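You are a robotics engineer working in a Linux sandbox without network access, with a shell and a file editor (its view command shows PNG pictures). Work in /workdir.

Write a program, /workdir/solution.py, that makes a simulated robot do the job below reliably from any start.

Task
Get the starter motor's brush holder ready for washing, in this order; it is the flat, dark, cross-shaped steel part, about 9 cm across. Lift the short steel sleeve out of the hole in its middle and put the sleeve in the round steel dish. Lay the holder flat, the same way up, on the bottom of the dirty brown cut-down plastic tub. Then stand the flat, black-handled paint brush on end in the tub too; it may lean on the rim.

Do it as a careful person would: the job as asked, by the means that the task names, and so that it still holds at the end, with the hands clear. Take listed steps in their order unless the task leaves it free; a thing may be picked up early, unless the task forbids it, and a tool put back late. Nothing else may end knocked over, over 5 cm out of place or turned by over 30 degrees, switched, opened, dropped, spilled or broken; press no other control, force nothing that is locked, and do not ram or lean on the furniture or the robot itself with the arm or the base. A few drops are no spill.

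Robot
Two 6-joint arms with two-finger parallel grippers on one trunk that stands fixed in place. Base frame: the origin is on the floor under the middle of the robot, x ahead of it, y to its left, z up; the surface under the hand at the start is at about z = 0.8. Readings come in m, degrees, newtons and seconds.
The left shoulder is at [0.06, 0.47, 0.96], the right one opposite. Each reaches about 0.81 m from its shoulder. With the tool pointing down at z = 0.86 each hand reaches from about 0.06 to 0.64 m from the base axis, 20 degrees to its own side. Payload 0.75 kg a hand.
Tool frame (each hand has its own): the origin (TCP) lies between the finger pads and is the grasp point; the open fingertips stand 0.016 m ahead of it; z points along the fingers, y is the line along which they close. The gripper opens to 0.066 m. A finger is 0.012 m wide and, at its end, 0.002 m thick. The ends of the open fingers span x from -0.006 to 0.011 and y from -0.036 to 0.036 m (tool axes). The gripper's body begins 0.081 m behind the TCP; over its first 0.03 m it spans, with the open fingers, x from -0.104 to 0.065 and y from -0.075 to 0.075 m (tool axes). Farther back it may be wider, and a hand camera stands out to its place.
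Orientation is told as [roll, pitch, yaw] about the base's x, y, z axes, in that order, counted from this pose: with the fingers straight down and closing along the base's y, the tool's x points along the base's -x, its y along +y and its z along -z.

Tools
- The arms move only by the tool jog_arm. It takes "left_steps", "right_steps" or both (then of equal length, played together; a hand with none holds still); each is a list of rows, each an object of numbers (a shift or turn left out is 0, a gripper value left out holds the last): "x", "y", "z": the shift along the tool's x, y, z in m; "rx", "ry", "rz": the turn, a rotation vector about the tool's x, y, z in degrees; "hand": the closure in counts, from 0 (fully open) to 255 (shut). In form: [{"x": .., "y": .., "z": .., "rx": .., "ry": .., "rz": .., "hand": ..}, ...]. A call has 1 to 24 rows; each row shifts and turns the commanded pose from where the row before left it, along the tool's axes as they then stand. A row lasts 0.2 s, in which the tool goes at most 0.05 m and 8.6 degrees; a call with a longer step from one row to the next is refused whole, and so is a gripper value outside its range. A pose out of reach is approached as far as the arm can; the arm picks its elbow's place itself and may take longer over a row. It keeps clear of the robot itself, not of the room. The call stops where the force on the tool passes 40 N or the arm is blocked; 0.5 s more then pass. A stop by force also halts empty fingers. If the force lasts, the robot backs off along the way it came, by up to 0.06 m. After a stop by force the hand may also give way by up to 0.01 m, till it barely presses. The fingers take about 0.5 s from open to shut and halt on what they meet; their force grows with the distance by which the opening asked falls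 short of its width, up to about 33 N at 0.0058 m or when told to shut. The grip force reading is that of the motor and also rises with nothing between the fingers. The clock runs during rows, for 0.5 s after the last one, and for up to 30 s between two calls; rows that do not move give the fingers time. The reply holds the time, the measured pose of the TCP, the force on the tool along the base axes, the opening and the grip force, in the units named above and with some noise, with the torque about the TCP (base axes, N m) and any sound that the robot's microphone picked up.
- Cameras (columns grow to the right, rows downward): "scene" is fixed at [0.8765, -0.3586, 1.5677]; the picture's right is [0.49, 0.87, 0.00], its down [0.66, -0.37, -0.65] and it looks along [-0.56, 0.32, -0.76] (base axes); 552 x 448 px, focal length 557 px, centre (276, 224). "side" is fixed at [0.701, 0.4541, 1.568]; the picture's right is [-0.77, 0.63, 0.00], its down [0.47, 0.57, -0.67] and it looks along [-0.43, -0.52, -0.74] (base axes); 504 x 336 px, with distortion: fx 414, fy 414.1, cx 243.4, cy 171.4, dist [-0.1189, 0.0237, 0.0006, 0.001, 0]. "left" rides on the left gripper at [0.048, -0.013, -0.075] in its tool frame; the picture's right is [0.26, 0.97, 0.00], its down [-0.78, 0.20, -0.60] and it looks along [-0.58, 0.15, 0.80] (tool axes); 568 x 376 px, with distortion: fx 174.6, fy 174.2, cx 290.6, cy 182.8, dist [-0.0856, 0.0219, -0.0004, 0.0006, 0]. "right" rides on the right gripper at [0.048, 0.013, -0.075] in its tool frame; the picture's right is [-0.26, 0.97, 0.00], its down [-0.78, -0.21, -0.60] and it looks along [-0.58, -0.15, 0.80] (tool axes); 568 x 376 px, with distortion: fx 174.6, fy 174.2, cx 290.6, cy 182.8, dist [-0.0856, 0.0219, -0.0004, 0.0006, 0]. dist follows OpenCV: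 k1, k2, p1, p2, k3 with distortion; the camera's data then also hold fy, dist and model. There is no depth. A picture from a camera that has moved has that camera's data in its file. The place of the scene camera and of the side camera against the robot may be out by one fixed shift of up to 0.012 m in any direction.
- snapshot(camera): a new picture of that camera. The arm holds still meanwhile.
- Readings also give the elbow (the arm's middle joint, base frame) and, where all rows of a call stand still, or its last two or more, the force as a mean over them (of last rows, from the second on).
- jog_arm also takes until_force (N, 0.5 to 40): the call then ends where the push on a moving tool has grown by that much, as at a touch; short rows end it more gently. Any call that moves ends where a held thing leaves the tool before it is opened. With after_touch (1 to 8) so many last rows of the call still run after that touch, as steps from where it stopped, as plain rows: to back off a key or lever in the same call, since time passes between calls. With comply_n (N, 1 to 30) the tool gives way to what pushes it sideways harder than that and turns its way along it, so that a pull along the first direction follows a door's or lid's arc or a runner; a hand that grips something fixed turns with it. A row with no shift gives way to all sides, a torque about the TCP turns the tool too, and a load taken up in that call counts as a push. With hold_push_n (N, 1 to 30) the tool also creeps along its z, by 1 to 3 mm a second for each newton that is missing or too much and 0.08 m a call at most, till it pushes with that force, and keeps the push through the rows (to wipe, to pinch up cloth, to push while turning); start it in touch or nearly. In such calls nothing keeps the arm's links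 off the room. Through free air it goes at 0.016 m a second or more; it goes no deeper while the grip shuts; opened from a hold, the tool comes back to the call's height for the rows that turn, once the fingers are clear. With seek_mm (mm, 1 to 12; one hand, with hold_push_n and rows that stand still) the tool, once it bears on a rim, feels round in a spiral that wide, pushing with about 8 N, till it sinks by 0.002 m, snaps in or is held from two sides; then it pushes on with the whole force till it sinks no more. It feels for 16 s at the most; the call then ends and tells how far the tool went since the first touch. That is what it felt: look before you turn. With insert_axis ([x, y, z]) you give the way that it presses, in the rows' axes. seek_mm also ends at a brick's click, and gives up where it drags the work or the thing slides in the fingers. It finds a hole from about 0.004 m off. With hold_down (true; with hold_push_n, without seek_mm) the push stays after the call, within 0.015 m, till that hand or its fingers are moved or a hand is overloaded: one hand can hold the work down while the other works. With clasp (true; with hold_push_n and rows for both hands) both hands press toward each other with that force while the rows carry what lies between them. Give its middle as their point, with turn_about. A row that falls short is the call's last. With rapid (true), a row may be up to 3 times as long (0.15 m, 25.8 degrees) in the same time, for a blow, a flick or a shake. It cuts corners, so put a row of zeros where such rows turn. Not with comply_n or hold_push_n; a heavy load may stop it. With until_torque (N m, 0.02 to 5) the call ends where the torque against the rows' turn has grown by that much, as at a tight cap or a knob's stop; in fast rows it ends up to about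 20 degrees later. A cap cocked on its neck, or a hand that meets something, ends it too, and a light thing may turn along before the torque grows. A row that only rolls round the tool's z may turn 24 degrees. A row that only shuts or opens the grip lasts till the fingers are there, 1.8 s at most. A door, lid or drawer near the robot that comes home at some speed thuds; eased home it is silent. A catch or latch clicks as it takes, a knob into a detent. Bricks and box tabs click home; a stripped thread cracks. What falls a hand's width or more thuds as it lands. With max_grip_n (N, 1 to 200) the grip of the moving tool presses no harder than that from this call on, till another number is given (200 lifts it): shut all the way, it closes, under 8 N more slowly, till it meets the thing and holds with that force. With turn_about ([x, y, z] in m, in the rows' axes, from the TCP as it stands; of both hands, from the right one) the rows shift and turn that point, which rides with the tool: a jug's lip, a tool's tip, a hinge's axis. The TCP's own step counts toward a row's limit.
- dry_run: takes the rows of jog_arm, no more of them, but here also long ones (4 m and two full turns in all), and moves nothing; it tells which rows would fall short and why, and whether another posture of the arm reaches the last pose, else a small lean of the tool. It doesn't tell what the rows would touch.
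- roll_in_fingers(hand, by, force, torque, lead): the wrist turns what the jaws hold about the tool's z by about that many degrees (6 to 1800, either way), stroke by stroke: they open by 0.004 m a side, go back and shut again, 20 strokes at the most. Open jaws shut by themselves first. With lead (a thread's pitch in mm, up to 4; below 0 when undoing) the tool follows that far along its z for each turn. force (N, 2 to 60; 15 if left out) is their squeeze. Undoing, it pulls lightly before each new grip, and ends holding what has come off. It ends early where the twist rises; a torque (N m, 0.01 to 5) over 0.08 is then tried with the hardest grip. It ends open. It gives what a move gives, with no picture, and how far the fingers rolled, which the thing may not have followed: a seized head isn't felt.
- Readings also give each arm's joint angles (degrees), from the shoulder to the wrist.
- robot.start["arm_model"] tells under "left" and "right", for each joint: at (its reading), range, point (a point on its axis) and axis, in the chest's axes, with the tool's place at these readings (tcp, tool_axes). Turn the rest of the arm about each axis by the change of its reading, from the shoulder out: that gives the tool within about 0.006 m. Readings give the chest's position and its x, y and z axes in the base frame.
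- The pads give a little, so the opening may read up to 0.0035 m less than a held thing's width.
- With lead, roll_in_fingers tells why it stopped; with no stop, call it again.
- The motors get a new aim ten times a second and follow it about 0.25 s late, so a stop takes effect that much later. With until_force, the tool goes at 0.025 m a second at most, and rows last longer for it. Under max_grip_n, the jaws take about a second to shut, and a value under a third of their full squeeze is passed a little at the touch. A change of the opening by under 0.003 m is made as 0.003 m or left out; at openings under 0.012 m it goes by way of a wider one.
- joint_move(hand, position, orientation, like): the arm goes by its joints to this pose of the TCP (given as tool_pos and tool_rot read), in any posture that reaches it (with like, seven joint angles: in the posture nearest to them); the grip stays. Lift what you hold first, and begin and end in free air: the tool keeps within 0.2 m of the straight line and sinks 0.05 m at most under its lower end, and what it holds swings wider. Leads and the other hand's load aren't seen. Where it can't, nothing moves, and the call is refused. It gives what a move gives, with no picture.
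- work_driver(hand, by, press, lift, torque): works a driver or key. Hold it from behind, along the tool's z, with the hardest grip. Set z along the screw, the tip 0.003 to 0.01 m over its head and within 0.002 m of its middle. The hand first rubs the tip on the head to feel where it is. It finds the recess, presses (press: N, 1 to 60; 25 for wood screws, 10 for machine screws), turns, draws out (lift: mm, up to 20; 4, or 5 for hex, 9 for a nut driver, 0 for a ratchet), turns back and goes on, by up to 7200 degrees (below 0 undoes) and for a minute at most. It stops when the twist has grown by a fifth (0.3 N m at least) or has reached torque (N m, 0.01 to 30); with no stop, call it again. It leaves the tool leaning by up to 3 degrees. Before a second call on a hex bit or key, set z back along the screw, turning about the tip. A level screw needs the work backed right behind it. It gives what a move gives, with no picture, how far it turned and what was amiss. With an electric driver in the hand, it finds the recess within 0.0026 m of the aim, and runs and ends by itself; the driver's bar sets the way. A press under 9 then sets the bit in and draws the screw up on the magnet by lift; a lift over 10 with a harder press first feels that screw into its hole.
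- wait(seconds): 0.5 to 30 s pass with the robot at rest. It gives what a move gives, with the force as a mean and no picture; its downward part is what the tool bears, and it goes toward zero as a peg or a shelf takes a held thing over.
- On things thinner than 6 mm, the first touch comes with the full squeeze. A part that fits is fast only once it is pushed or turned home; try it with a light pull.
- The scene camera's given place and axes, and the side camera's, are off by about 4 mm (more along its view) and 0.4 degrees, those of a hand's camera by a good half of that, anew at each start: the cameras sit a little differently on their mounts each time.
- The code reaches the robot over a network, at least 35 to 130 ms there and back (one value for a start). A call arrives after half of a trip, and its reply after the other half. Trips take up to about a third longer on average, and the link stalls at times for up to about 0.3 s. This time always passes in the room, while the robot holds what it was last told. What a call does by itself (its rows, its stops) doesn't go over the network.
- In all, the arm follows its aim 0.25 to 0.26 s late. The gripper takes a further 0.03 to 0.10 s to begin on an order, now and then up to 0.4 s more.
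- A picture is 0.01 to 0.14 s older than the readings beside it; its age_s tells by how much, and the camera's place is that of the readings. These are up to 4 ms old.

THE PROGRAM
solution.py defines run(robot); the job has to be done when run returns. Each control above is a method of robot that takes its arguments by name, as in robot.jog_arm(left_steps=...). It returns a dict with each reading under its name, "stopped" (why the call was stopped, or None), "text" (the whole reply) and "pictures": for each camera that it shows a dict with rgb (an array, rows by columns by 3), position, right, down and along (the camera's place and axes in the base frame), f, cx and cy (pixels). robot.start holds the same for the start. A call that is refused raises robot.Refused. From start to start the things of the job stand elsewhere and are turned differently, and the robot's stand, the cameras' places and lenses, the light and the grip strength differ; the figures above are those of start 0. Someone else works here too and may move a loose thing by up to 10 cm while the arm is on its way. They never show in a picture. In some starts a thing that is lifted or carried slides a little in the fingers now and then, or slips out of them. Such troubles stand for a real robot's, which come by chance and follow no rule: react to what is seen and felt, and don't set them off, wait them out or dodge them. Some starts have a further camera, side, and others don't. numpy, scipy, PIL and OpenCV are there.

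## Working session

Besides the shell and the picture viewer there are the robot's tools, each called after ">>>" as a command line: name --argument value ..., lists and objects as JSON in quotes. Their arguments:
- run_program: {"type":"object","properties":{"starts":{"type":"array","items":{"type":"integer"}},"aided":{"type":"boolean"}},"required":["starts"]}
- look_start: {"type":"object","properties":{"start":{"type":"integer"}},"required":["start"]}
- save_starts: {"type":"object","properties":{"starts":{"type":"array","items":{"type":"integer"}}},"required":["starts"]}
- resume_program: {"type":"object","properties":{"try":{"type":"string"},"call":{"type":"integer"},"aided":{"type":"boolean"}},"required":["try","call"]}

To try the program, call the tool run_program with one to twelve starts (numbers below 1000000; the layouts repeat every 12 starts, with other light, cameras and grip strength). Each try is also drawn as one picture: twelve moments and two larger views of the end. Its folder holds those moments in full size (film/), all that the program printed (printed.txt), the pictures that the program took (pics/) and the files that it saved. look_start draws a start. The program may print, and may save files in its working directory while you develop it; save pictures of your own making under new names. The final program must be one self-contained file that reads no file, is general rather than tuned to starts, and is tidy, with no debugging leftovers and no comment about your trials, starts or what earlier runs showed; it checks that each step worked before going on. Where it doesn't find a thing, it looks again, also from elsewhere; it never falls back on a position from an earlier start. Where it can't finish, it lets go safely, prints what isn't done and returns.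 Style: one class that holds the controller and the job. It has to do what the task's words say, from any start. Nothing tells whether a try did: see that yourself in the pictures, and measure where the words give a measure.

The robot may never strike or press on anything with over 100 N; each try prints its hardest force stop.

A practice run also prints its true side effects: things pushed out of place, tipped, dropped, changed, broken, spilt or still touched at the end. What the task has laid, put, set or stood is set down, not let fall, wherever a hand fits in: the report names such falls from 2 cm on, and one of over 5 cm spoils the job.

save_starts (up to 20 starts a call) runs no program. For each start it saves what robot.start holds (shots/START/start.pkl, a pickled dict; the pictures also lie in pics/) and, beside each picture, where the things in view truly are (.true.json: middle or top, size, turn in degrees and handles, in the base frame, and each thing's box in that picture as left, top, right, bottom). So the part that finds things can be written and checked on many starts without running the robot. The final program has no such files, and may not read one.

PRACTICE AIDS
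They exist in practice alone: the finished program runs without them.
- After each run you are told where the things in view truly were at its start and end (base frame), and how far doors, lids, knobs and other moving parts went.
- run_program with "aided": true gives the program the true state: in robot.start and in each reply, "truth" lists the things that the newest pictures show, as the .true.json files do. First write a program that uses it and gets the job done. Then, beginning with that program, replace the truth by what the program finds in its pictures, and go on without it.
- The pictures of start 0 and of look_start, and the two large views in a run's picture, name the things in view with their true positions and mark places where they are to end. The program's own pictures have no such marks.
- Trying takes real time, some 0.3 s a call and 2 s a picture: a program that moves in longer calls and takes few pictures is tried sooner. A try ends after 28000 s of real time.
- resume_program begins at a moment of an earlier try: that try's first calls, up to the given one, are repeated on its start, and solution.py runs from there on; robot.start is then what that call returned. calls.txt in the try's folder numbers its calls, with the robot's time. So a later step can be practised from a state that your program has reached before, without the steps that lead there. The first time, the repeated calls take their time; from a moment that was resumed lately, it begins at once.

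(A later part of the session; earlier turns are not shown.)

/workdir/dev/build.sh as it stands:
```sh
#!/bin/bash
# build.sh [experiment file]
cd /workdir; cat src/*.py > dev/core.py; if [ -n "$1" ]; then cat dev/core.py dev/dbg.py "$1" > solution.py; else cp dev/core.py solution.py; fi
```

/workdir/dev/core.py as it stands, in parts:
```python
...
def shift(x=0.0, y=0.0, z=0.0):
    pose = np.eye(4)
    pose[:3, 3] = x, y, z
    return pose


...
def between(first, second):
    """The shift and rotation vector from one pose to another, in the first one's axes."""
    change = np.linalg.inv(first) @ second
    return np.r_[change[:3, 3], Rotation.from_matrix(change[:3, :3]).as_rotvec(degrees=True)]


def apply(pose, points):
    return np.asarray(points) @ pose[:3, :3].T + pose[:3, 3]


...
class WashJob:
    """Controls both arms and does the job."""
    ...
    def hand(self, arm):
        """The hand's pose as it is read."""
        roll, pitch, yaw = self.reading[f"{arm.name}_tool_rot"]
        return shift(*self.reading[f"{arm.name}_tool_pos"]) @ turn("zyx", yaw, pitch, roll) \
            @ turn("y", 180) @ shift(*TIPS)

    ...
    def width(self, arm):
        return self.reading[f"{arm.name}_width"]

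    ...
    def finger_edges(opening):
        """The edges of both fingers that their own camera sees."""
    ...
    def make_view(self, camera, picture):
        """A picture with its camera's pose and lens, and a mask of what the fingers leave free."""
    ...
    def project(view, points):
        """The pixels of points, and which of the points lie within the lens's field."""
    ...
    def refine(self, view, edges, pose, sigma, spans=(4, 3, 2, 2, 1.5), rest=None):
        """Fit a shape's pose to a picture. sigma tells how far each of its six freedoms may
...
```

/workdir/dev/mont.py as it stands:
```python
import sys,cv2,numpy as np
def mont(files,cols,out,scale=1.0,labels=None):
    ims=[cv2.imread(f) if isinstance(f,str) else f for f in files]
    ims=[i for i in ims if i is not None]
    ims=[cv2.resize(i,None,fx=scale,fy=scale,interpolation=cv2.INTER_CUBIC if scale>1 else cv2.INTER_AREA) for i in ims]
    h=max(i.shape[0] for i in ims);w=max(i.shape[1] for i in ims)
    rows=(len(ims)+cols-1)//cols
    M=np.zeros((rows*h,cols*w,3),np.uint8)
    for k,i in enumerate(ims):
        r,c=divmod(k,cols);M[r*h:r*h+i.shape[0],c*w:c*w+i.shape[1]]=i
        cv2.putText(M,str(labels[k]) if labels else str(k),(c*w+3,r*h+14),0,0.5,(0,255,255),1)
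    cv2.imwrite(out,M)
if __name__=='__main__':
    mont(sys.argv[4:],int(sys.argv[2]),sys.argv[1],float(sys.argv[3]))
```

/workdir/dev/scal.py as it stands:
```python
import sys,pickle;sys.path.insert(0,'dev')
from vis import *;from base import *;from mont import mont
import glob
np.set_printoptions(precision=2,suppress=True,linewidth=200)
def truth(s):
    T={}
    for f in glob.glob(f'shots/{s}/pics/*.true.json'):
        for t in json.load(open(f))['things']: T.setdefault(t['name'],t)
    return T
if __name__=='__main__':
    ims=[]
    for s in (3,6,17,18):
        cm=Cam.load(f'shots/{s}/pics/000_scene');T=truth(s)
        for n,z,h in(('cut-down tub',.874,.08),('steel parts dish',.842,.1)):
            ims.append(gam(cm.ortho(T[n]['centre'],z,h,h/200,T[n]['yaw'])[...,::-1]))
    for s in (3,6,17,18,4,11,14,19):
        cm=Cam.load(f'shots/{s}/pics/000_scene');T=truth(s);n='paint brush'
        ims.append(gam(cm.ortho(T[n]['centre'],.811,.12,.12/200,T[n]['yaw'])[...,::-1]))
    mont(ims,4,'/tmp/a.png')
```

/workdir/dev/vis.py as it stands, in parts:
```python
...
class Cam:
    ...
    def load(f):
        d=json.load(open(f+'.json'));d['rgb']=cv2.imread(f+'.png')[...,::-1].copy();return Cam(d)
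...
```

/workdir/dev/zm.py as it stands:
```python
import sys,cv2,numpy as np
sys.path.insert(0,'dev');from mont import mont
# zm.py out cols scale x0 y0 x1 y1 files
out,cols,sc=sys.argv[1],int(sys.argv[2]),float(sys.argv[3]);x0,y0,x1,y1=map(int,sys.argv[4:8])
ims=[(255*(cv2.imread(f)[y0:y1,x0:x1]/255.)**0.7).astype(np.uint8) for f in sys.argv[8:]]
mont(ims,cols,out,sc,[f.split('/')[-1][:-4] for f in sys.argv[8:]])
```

View /tmp/a.png

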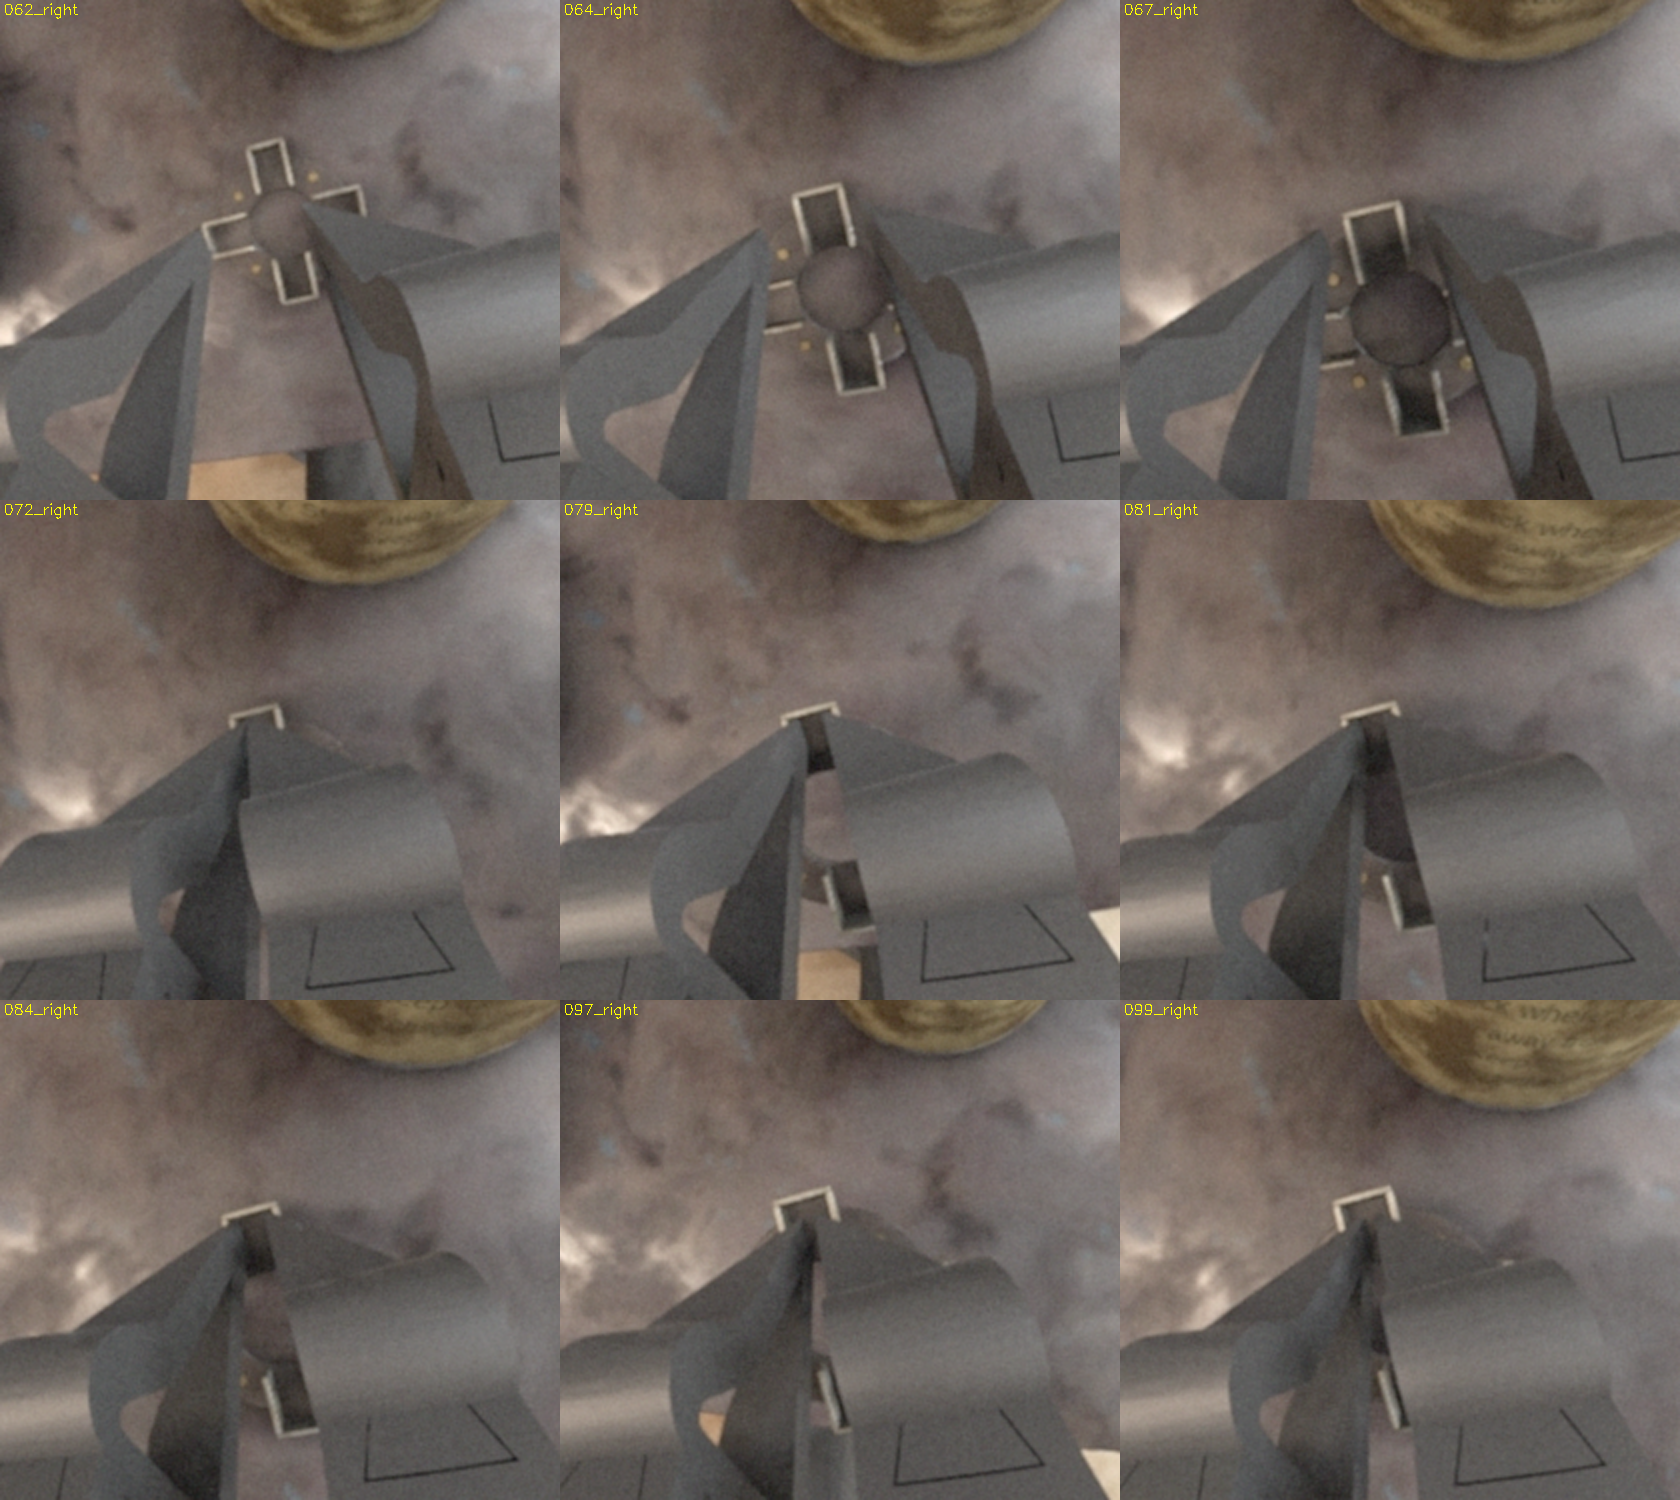

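```bash
cd /workdir; bash dev/build.sh; cat > dev/t_cal.py <<'E'
import sys,pickle,time;sys.path.insert(0,'dev')
from core import *
from mont import mont
np.set_printoptions(precision=1,suppress=True,linewidth=200)
ims=[]
for s in map(int,sys.argv[1:]):
    st=pickle.load(open(f'shots/{s}/start.pkl','rb'));j=WashJob(SimpleNamespace(start=st));o=[]
    for h,a in j.arms.items():
        edges=j.finger_edges(j.width(a));v=j.make_view(h,st['pictures'][h]);v.free[:]=1
        t0=time.time()
        F=[j.refine(v,edges,v.hand@shift(x,y,z),[.004]*3+[.3]*3,rest=v.hand) for x in(-.003,0,.003) for y in(-.003,0,.003) for z in(-.005,0,.005)]
        F.sort(key=lambda f:-f[1]);p=F[0][0]
        d=lambda p:between(a.given_mount,np.linalg.inv(p)@v.pose)*[1e3,1e3,1e3,1,1,1]
        other=[f for f in F if np.abs(d(f[0])-d(p))[:3].max()>1.5]
        o.append(f"{h} {F[0][1]:.2f} n{len(F)-len(other):2d} {d(p)} x{other[0][1] if other else 0:.2f}")
        im=(255*(np.asarray(st['pictures'][h]['rgb'])[...,::-1]/255.)**.6).astype(np.uint8);im=cv2.resize(im,None,fx=3,fy=3,interpolation=cv2.INTER_CUBIC)
        for u in j.project(v,apply(p,edges[:,:3]))[0]: cv2.circle(im,tuple(np.round(u*3+1).astype(int)),1,(0,255,0),-1)
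        if s==2: ims.append(im[300:1100,300:1400])
    print(s,' | '.join(o),f'{time.time()-t0:.1f}s')
if ims: mont(ims,1,'/tmp/a.png')
E
python dev/t_cal.py $(seq 0 19)
```

```text
0 left 0.92 n 5 [ 0.2 -0.4 -3.8 -0.1 -0.  -0. ] x0.72 | right 0.93 n 7 [ 1.8 -0.5 -2.8 -0.  -0.   0. ] x0.70 0.4s
1 left 0.89 n 7 [-0.6 -2.2  0.9  0.1  0.1 -0.1] x0.65 | right 0.94 n 9 [-1.   1.5  0.1 -0.1 -0.1  0.1] x0.71 0.4s
2 left 0.89 n 5 [-2.9  3.8 -4.1 -0.   0.1  0. ] x0.69 | right 0.96 n 3 [-4.8  2.6 -0.4 -0.  -0.1  0.1] x0.66 0.4s
3 left 0.91 n10 [ 1.6 -0.2 -1.4 -0.1  0.1 -0.1] x0.70 | right 0.96 n 8 [-2.8 -0.3 -0.   0.   0.   0.2] x0.69 0.4s
4 left 0.89 n 7 [ 0.8  0.   5.4 -0.2  0.1 -0.2] x0.63 | right 0.95 n 6 [ 1.1  2.6  3.8  0.2 -0.   0.2] x0.68 0.4s
5 left 0.90 n 7 [ 0.5 -1.4 -1.   0.  -0.1 -0.1] x0.67 | right 0.92 n 8 [-1.  -0.7  2.3 -0.1 -0.2  0. ] x0.66 0.4s
6 left 0.87 n 7 [-0.6  1.5 -4.6  0.1  0.  -0.1] x0.68 | right 0.89 n 7 [ 0.2  0.1 -0.2  0.1 -0.1  0. ] x0.66 0.4s
7 left 0.87 n 7 [ 1.7  0.7 -3.9 -0.   0.1 -0.1] x0.68 | right 0.94 n 8 [ 1.4 -1.9  2.8  0.2 -0.   0.1] x0.75 0.4s
8 left 0.92 n 7 [ 0.9 -0.8 -0.2 -0.   0.   0.2] x0.69 | right 0.95 n 5 [ 1.6 -2.4 -4.7 -0.  -0.  -0.1] x0.64 0.4s
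9 left 0.88 n 7 [-1.7  1.6  1.9  0.1  0.1  0.1] x0.70 | right 0.97 n 7 [-3.1 -0.6  0.3  0.2 -0.1  0.2] x0.65 0.4s
10 left 0.86 n 6 [-0.2  2.6 -2.2 -0.   0.  -0. ] x0.65 | right 0.95 n 8 [-1.2 -0.3 -3.   0.  -0.   0.1] x0.70 0.4s
11 left 0.92 n 8 [ 1.  -1.4  3.7  0.   0.1 -0.1] x0.66 | right 0.98 n 8 [0.5 1.1 0.  0.  0.  0.1] x0.70 0.4s
12 left 0.90 n10 [-2.1  1.1  0.2 -0.1  0.1 -0.2] x0.69 | right 0.93 n 6 [ 0.4  0.5  3.8  0.  -0.  -0. ] x0.68 0.4s
13 left 0.88 n 7 [-1.3  0.   2.5 -0.   0.1  0.2] x0.65 | right 0.94 n 8 [-0.8  0.5 -1.5  0.1 -0.1  0.3] x0.74 0.4s
14 left 0.92 n 7 [ 1.9  0.6  2.8 -0.1  0.2 -0. ] x0.62 | right 0.97 n 7 [ 0.2  1.8  0.6 -0.  -0.  -0.1] x0.72 0.4s
15 left 0.92 n 8 [-2.3  0.2 -0.9 -0.  -0.1 -0.1] x0.70 | right 0.96 n 5 [-0.9 -1.5 -4.1  0.  -0.1  0.2] x0.70 0.4s
16 left 0.90 n 9 [ 1.  -1.2  0.4 -0.  -0.  -0.1] x0.69 | right 0.95 n11 [ 1.8  0.3 -1.1  0.2  0.   0.2] x0.70 0.4s
17 left 0.88 n 8 [-0.7 -2.1  0.9 -0.1 -0.1 -0.1] x0.72 | right 0.93 n 8 [ 2.4 -2.2  4.2 -0.1 -0.1  0.3] x0.65 0.3s
18 left 0.86 n 7 [-2.5  2.3 -1.   0.2  0.  -0.1] x0.70 | right 0.92 n 6 [ 0.1 -2.8  2.7  0.1 -0.1  0.1] x0.65 0.4s
19 left 0.86 n 7 [ 1.2 -0.4 -3.1  0.1  0.1 -0.3] x0.65 | right 0.94 n 2 [-1.6  4.   4.5  0.1 -0.1  0.2] x0.64 0.4s
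```

View /tmp/a.png

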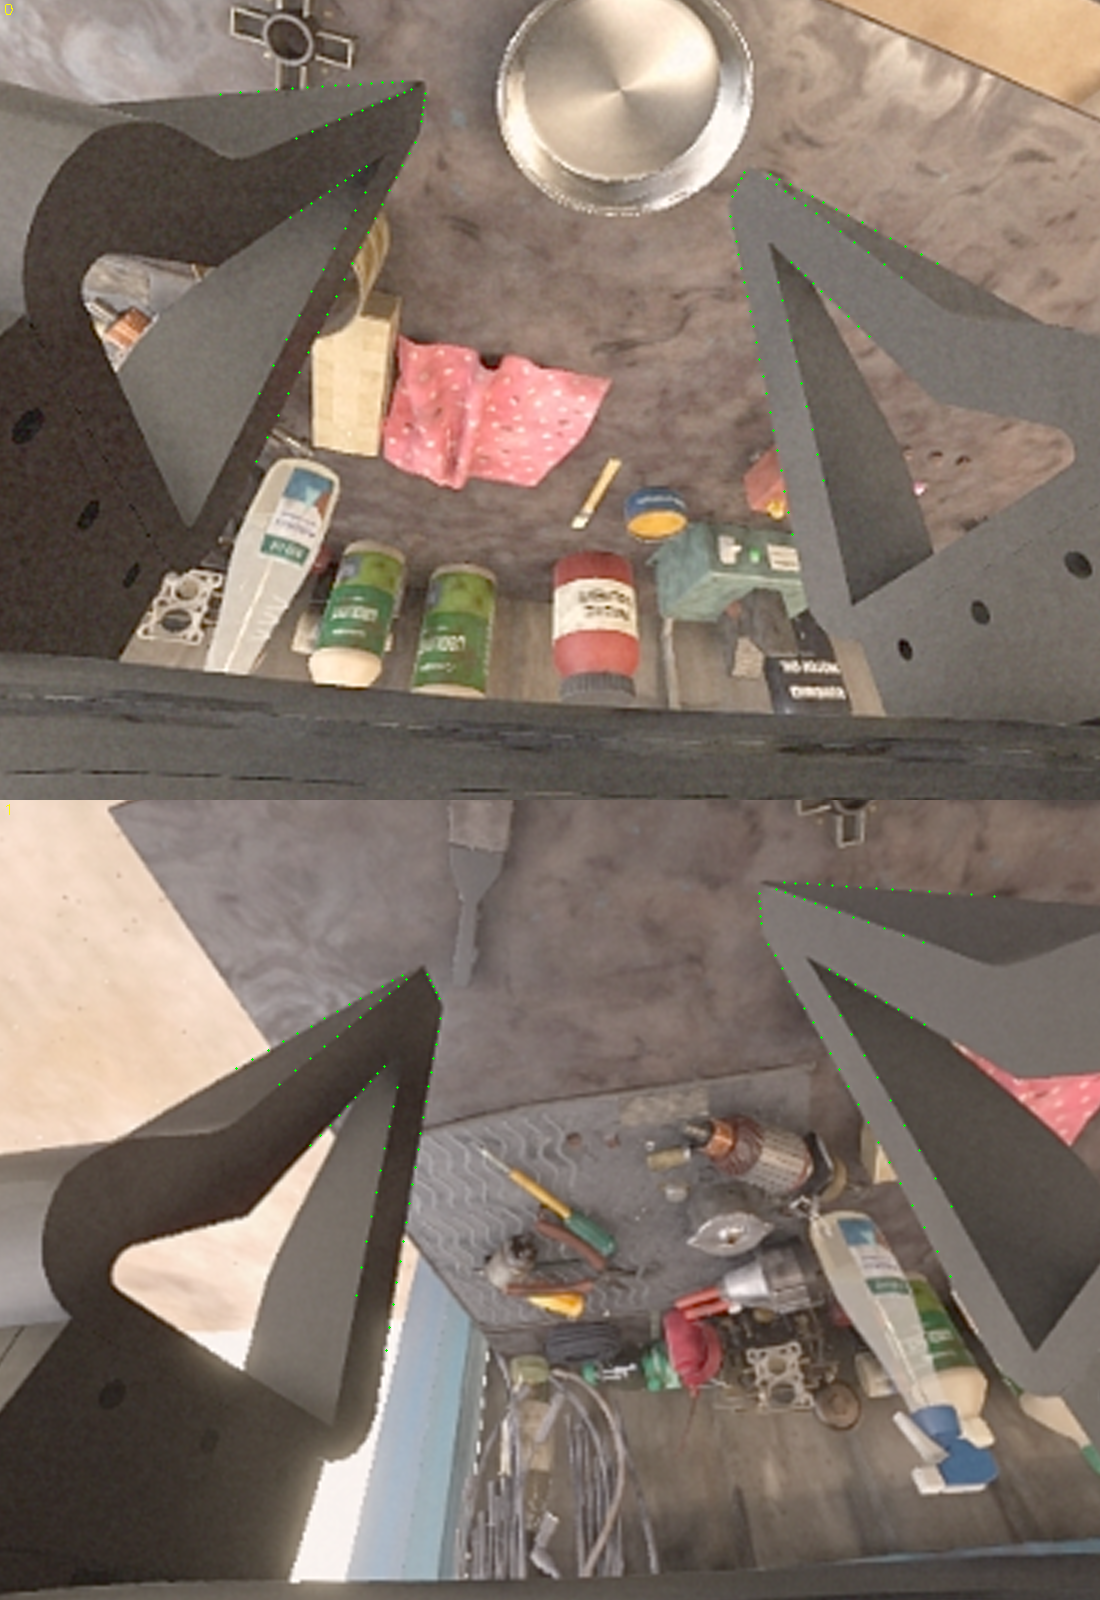

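```bash
cd /workdir; P=runs/006_start5/pics; F="$(ls $P/*_right.png | tail -5) $(ls $P/*_scene.png | tail -2)"; python dev/zm.py /tmp/a.png 3 1 0 0 568 448 $F; python dev/t_scene.py $(seq 0 19) | grep -v ik; sed -n '88,100p' runs/006_start0/printed.txt | cut -c1-250
```

```text
   scene holder 0.72/1.00 e 9 x0.34/0.64 | tub 0.87/0.99 e 7 x0.76/0.53 | dish 0.80/0.91 e10 x0.41/0.52 | brush 0.48/0.90 e12 x0.50/0.55 y-0 2.2s
   side  holder 0.63/1.00 e12 x0.35/0.62 | tub 0.91/0.96 e14 x0.72/0.78 | dish 0.81/1.00 e10 x0.60/0.66 | brush 0.71/0.80 e13 x0.57/0.60 y-1 2.0s
   scene holder 0.49/0.78 e11 x0.30/0.39 | tub 0.89/0.98 e15 x0.78/0.57 | dish 0.84/0.99 e14 x0.52/0.51 | brush 0.60/0.46 e13 x0.46/0.44 y8 2.1s
   side  holder 0.56/0.99 e 8 x0.29/0.44 | tub 0.82/0.82 e 9 x0.82/0.78 | dish 0.62/0.83 e 8 x0.40/0.57 | brush 0.51/0.94 e 6 x0.53/0.51 y-1 1.9s
   scene holder 0.64/1.00 e 5 x0.35/0.52 | tub 0.90/0.93 e12 x0.54/0.59 | dish 0.72/0.88 e 3 x0.39/0.50 | brush 0.62/0.81 e 6 x0.44/0.52 y1 2.1s
   side  holder 0.58/1.00 e11 x0.33/0.58 | tub 0.87/0.97 e 7 x0.68/0.62 | dish 0.70/0.92 e 9 x0.51/0.67 | brush 0.65/0.78 e20 x0.52/0.62 y1 2.3s
   scene holder 0.71/1.00 e 6 x0.35/0.53 | tub 0.90/0.97 e 7 x0.79/0.67 | dish 0.90/1.00 e 9 x0.57/0.57 | brush 0.70/0.85 e 7 x0.50/0.48 y-0 2.2s
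   side  holder 0.54/0.98 e12 x0.33/0.57 | tub 0.84/0.76 e16 x0.83/0.77 | dish 0.67/0.87 e 9 x0.37/0.58 | brush 0.52/0.84 e11 x0.46/0.60 y-1 2.1s
   scene holder 0.70/1.00 e12 x0.33/0.46 | tub 0.91/1.00 e15 x0.77/0.58 | dish 0.83/0.96 e16 x0.47/0.48 | brush 0.63/0.54 e12 x0.46/0.39 y-8 2.1s
   side  holder 0.57/1.00 e 8 x0.32/0.51 | tub 0.84/0.96 e 9 x0.70/0.64 | dish 0.66/0.77 e10 x0.43/0.52 | brush 0.46/0.82 e 8 x0.47/0.58 y1 2.1s
   scene holder 0.73/1.00 e 7 x0.34/0.49 | tub 0.88/1.00 e10 x0.78/0.60 | dish 0.82/0.94 e10 x0.46/0.47 | brush 0.53/0.92 e 3 x0.49/0.63 y0 2.1s
   side  holder 0.62/1.00 e10 x0.37/0.62 | tub 0.87/0.96 e 8 x0.54/0.68 | dish 0.75/0.97 e10 x0.39/0.56 | brush 0.60/0.83 e15 x0.50/0.69 y-0 2.1s
   scene holder 0.69/1.00 e15 x0.29/0.49 | tub 0.92/1.00 e20 x0.77/0.49 | dish 0.83/0.96 e20 x0.43/0.56 | brush 0.65/0.97 e11 x0.46/0.49 y-1 1.9s
   side  holder 0.58/1.00 e 7 x0.32/0.53 | tub 0.81/0.91 e11 x0.76/0.76 | dish 0.74/0.84 e 8 x0.42/0.54 | brush MISSING       x0.50/0.60 2.1s
   scene holder 0.42/0.85 e11 x0.31/0.46 | tub 0.88/1.00 e 6 x0.65/0.57 | dish 0.81/0.96 e 8 x0.44/0.54 | brush 0.65/0.98 e16 x0.44/0.44 y-0 2.2s
   side  holder 0.45/0.83 e 7 x0.28/0.48 | tub 0.74/0.91 e13 x0.38/0.57 | dish 0.56/0.82 e 6 x0.33/0.71 | brush MISSING       x0.47/0.56 1.9s
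   scene holder 0.76/1.00 e15 x0.31/0.56 | tub 0.93/1.00 e10 x0.87/0.90 | dish 0.86/0.76 e15 x0.45/0.47 | brush 0.75/0.97 e20 x0.46/0.45 y1 2.0s
   side  holder 0.40/0.90 e12 x0.36/0.44 | tub 0.80/0.68 e 8 x0.63/0.78 | dish 0.67/0.80 e 7 x0.39/0.50 | brush 0.54/0.71 e12 x0.58/0.75 y0 1.9s
   scene holder 0.58/0.89 e 8 x0.36/0.52 | tub 0.88/1.00 e10 x0.79/0.54 | dish 0.78/0.98 e 9 x0.54/0.46 | brush 0.64/0.86 e12 x0.45/0.46 y-1 2.1s
   side  holder 0.41/0.94 e16 x0.35/0.61 | tub 0.81/0.94 e16 x0.68/0.67 | dish 0.73/0.81 e14 x0.48/0.53 | brush 0.65/0.80 e19 x0.45/0.66 y-1 2.1s
   scene holder 0.54/0.84 e13 x0.35/0.53 | tub 0.86/0.98 e18 x0.77/0.58 | dish 0.83/0.97 e15 x0.47/0.52 | brush 0.59/0.90 e11 x0.56/0.66 y0 2.1s
   side  holder 0.61/1.00 e11 x0.33/0.55 | tub 0.85/0.93 e15 x0.65/0.79 | dish 0.74/0.88 e13 x0.37/0.54 | brush 0.65/0.78 e 8 x0.47/0.59 y-1 2.2s
   scene holder 0.70/0.98 e10 x0.35/0.49 | tub 0.88/1.00 e 5 x0.79/0.49 | dish 0.75/0.90 e 6 x0.47/0.41 | brush 0.62/0.59 e12 x0.49/0.51 y-5 2.1s
   side  holder 0.62/1.00 e10 x0.34/0.68 | tub 0.87/0.89 e 7 x0.57/0.61 | dish 0.62/0.88 e12 x0.39/0.52 | brush 0.46/0.91 e13 x0.44/0.60 y0 2.2s
   scene holder 0.69/1.00 e10 x0.27/0.42 | tub 0.89/0.93 e 4 x0.79/0.71 | dish 0.67/0.89 e 9 x0.41/0.49 | brush 0.62/0.91 e10 x0.50/0.60 y0 1.9s
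   side  holder 0.59/1.00 e 9 x0.36/0.66 | tub 0.83/1.00 e13 x0.72/0.68 | dish 0.81/0.97 e11 x0.44/0.51 | brush 0.50/0.82 e 6 x0.45/0.57 y-1 2.0s
   scene holder 0.44/0.84 e25 x0.32/0.61 | tub 0.91/0.98 e23 x0.82/0.57 | dish 0.82/0.98 e24 x0.47/0.51 | brush 0.65/0.95 e30 x0.53/0.52 y0 2.2s
   side  holder 0.53/1.00 e 2 x0.33/0.58 | tub 0.83/0.97 e 7 x0.87/0.83 | dish 0.72/0.83 e 0 x0.42/0.58 | brush 0.53/0.76 e 3 x0.47/0.70 y-0 1.9s
   scene holder 0.67/0.98 e14 x0.32/0.43 | tub 0.89/1.00 e11 x0.73/0.54 | dish 0.73/0.82 e12 x0.50/0.43 | brush 0.61/0.53 e14 x0.45/0.56 y9 2.3s
   side  holder 0.44/0.93 e15 x0.42/0.60 | tub 0.85/0.88 e10 x0.49/0.54 | dish 0.63/0.83 e19 x0.38/0.59 | brush 0.50/0.91 e16 x0.54/0.37 y0 2.0s
   scene holder 0.69/1.00 e 8 x0.35/0.50 | tub 0.92/1.00 e 3 x0.50/0.81 | dish 0.81/0.93 e 6 x0.38/0.42 | brush 0.67/0.97 e13 x0.49/0.48 y0 2.1s
   side  holder 0.53/0.95 e11 x0.34/0.72 | tub 0.76/0.94 e10 x0.71/0.87 | dish 0.72/0.76 e11 x0.52/0.63 | brush MISSING       x0.53/0.61 2.1s
   scene holder 0.66/1.00 e 6 x0.32/0.53 | tub 0.85/1.00 e 7 x0.78/0.64 | dish 0.82/0.93 e 6 x0.51/0.50 | brush 0.64/0.87 e10 x0.50/0.45 y-0 2.2s
   side  holder 0.43/0.88 e 7 x0.34/0.55 | tub 0.87/0.96 e 5 x0.49/0.56 | dish 0.73/0.80 e 7 x0.38/0.54 | brush 0.69/0.81 e 8 x0.56/0.67 y-0 2.1s
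   scene holder 0.71/0.99 e 6 x0.34/0.39 | tub 0.89/0.99 e 2 x0.77/0.64 | dish 0.85/0.94 e 1 x0.41/0.46 | brush 0.58/0.90 e 8 x0.46/0.59 y0 2.0s
   side  holder 0.57/0.98 e 5 x0.37/0.64 | tub 0.87/0.91 e 9 x0.48/0.47 | dish 0.71/0.67 e 7 x0.39/0.59 | brush 0.60/0.77 e 7 x0.48/0.72 y0 2.3s
   scene holder 0.74/1.00 e 2 x0.32/0.25 | tub 0.93/1.00 e 3 x0.73/0.67 | dish 0.87/0.93 e 5 x0.45/0.46 | brush 0.69/0.91 e 2 x0.56/0.48 y-1 2.4s
   side  holder 0.47/0.99 e 6 x0.37/0.56 | tub 0.83/0.94 e15 x0.44/0.71 | dish 0.61/0.74 e 6 x0.40/0.62 | brush MISSING       x0.49/0.68 2.3s
   scene holder 0.71/1.00 e12 x0.30/0.62 | tub 0.86/1.00 e15 x0.80/0.62 | dish 0.81/0.96 e14 x0.44/0.49 | brush 0.64/0.87 e 9 x0.48/0.57 y0 2.2s
   side  holder 0.65/1.00 e 6 x0.32/0.62 | tub 0.91/1.00 e 3 x0.61/0.63 | dish 0.78/0.99 e 5 x0.44/0.44 | brush 0.67/0.94 e 8 x0.45/0.61 y-0 2.3s
near       t82 err [-0.7 -1.2  1.5] [0.3 0.2 0.4] dq [-0.1 -0.5  0.4  0.  -0.3  0.2] q3 123 F [2.4, 0.3, 6.0] w 0.0402 0.1 
   see brush 0.77/0.98 [ 436.6 -297.5  794.4] yaw -3.6 slope 1.4
nearer     t85 err [0.3 1.8 1.7] [ 0.2 -0.  -0. ] dq [ 0.2 -0.1 -0.3  0.6  0.4 -0.5] q3 128 F [1.4, 0.1, 7.7] w 0.0402 0.0 
   see brush 0.74/0.89 [ 436.2 -296.6  794.1] yaw -3.8 slope 2.5
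in         t87 err [-0.3  0.9  3.6] [ 0.4  0.4 -0.1] dq [ 0.1 -0.7  0.2  0.1 -0.1 -0.2] q3 130 F [-4.1, 2.3, 19.7] w 0.0408 1.9 
   see brush 0.69/0.82 [ 437.6 -296.8  794.3] yaw -3.5 slope 2.8
tip in brush [-41.8   1.3   8.2]
   grip 0 -> 0.0168 0.2 stopped in row 1 (right hand): the force on the tool passed its limit at 40 N (the readings are from after the stop); the commanded pose is now the measured one
    TRUE paint brush [0.439, -0.299, 0.806] yaw -6.0 tilt 0 [0.8, 0.813]
   see brush 0.69/0.80 [ 438.9 -302.3  794.7] yaw -3.2 slope 1.7
lift       t90 err [2.6 0.7 6. ] [0.7 0.7 0.7] dq [-0.2 -0.8 -0.2  0.3 -0.1 -0. ] q3 128 F [0.6, 0.3, -11.0] w 0.0174 0.1 
lift       t93 err [ 2.6 -1.1  4.2] [0.2 0.4 0.5] dq [-0.4 -0.2 -0.5  0.1  0.1 -0.2] q3 117 F [1.8, 1.6, -8.6] w 0.0174 0.1 
   see brush 0.17/0.44 [ 423.1 -322.6  950. ] yaw -7.9 slope 4.4
```

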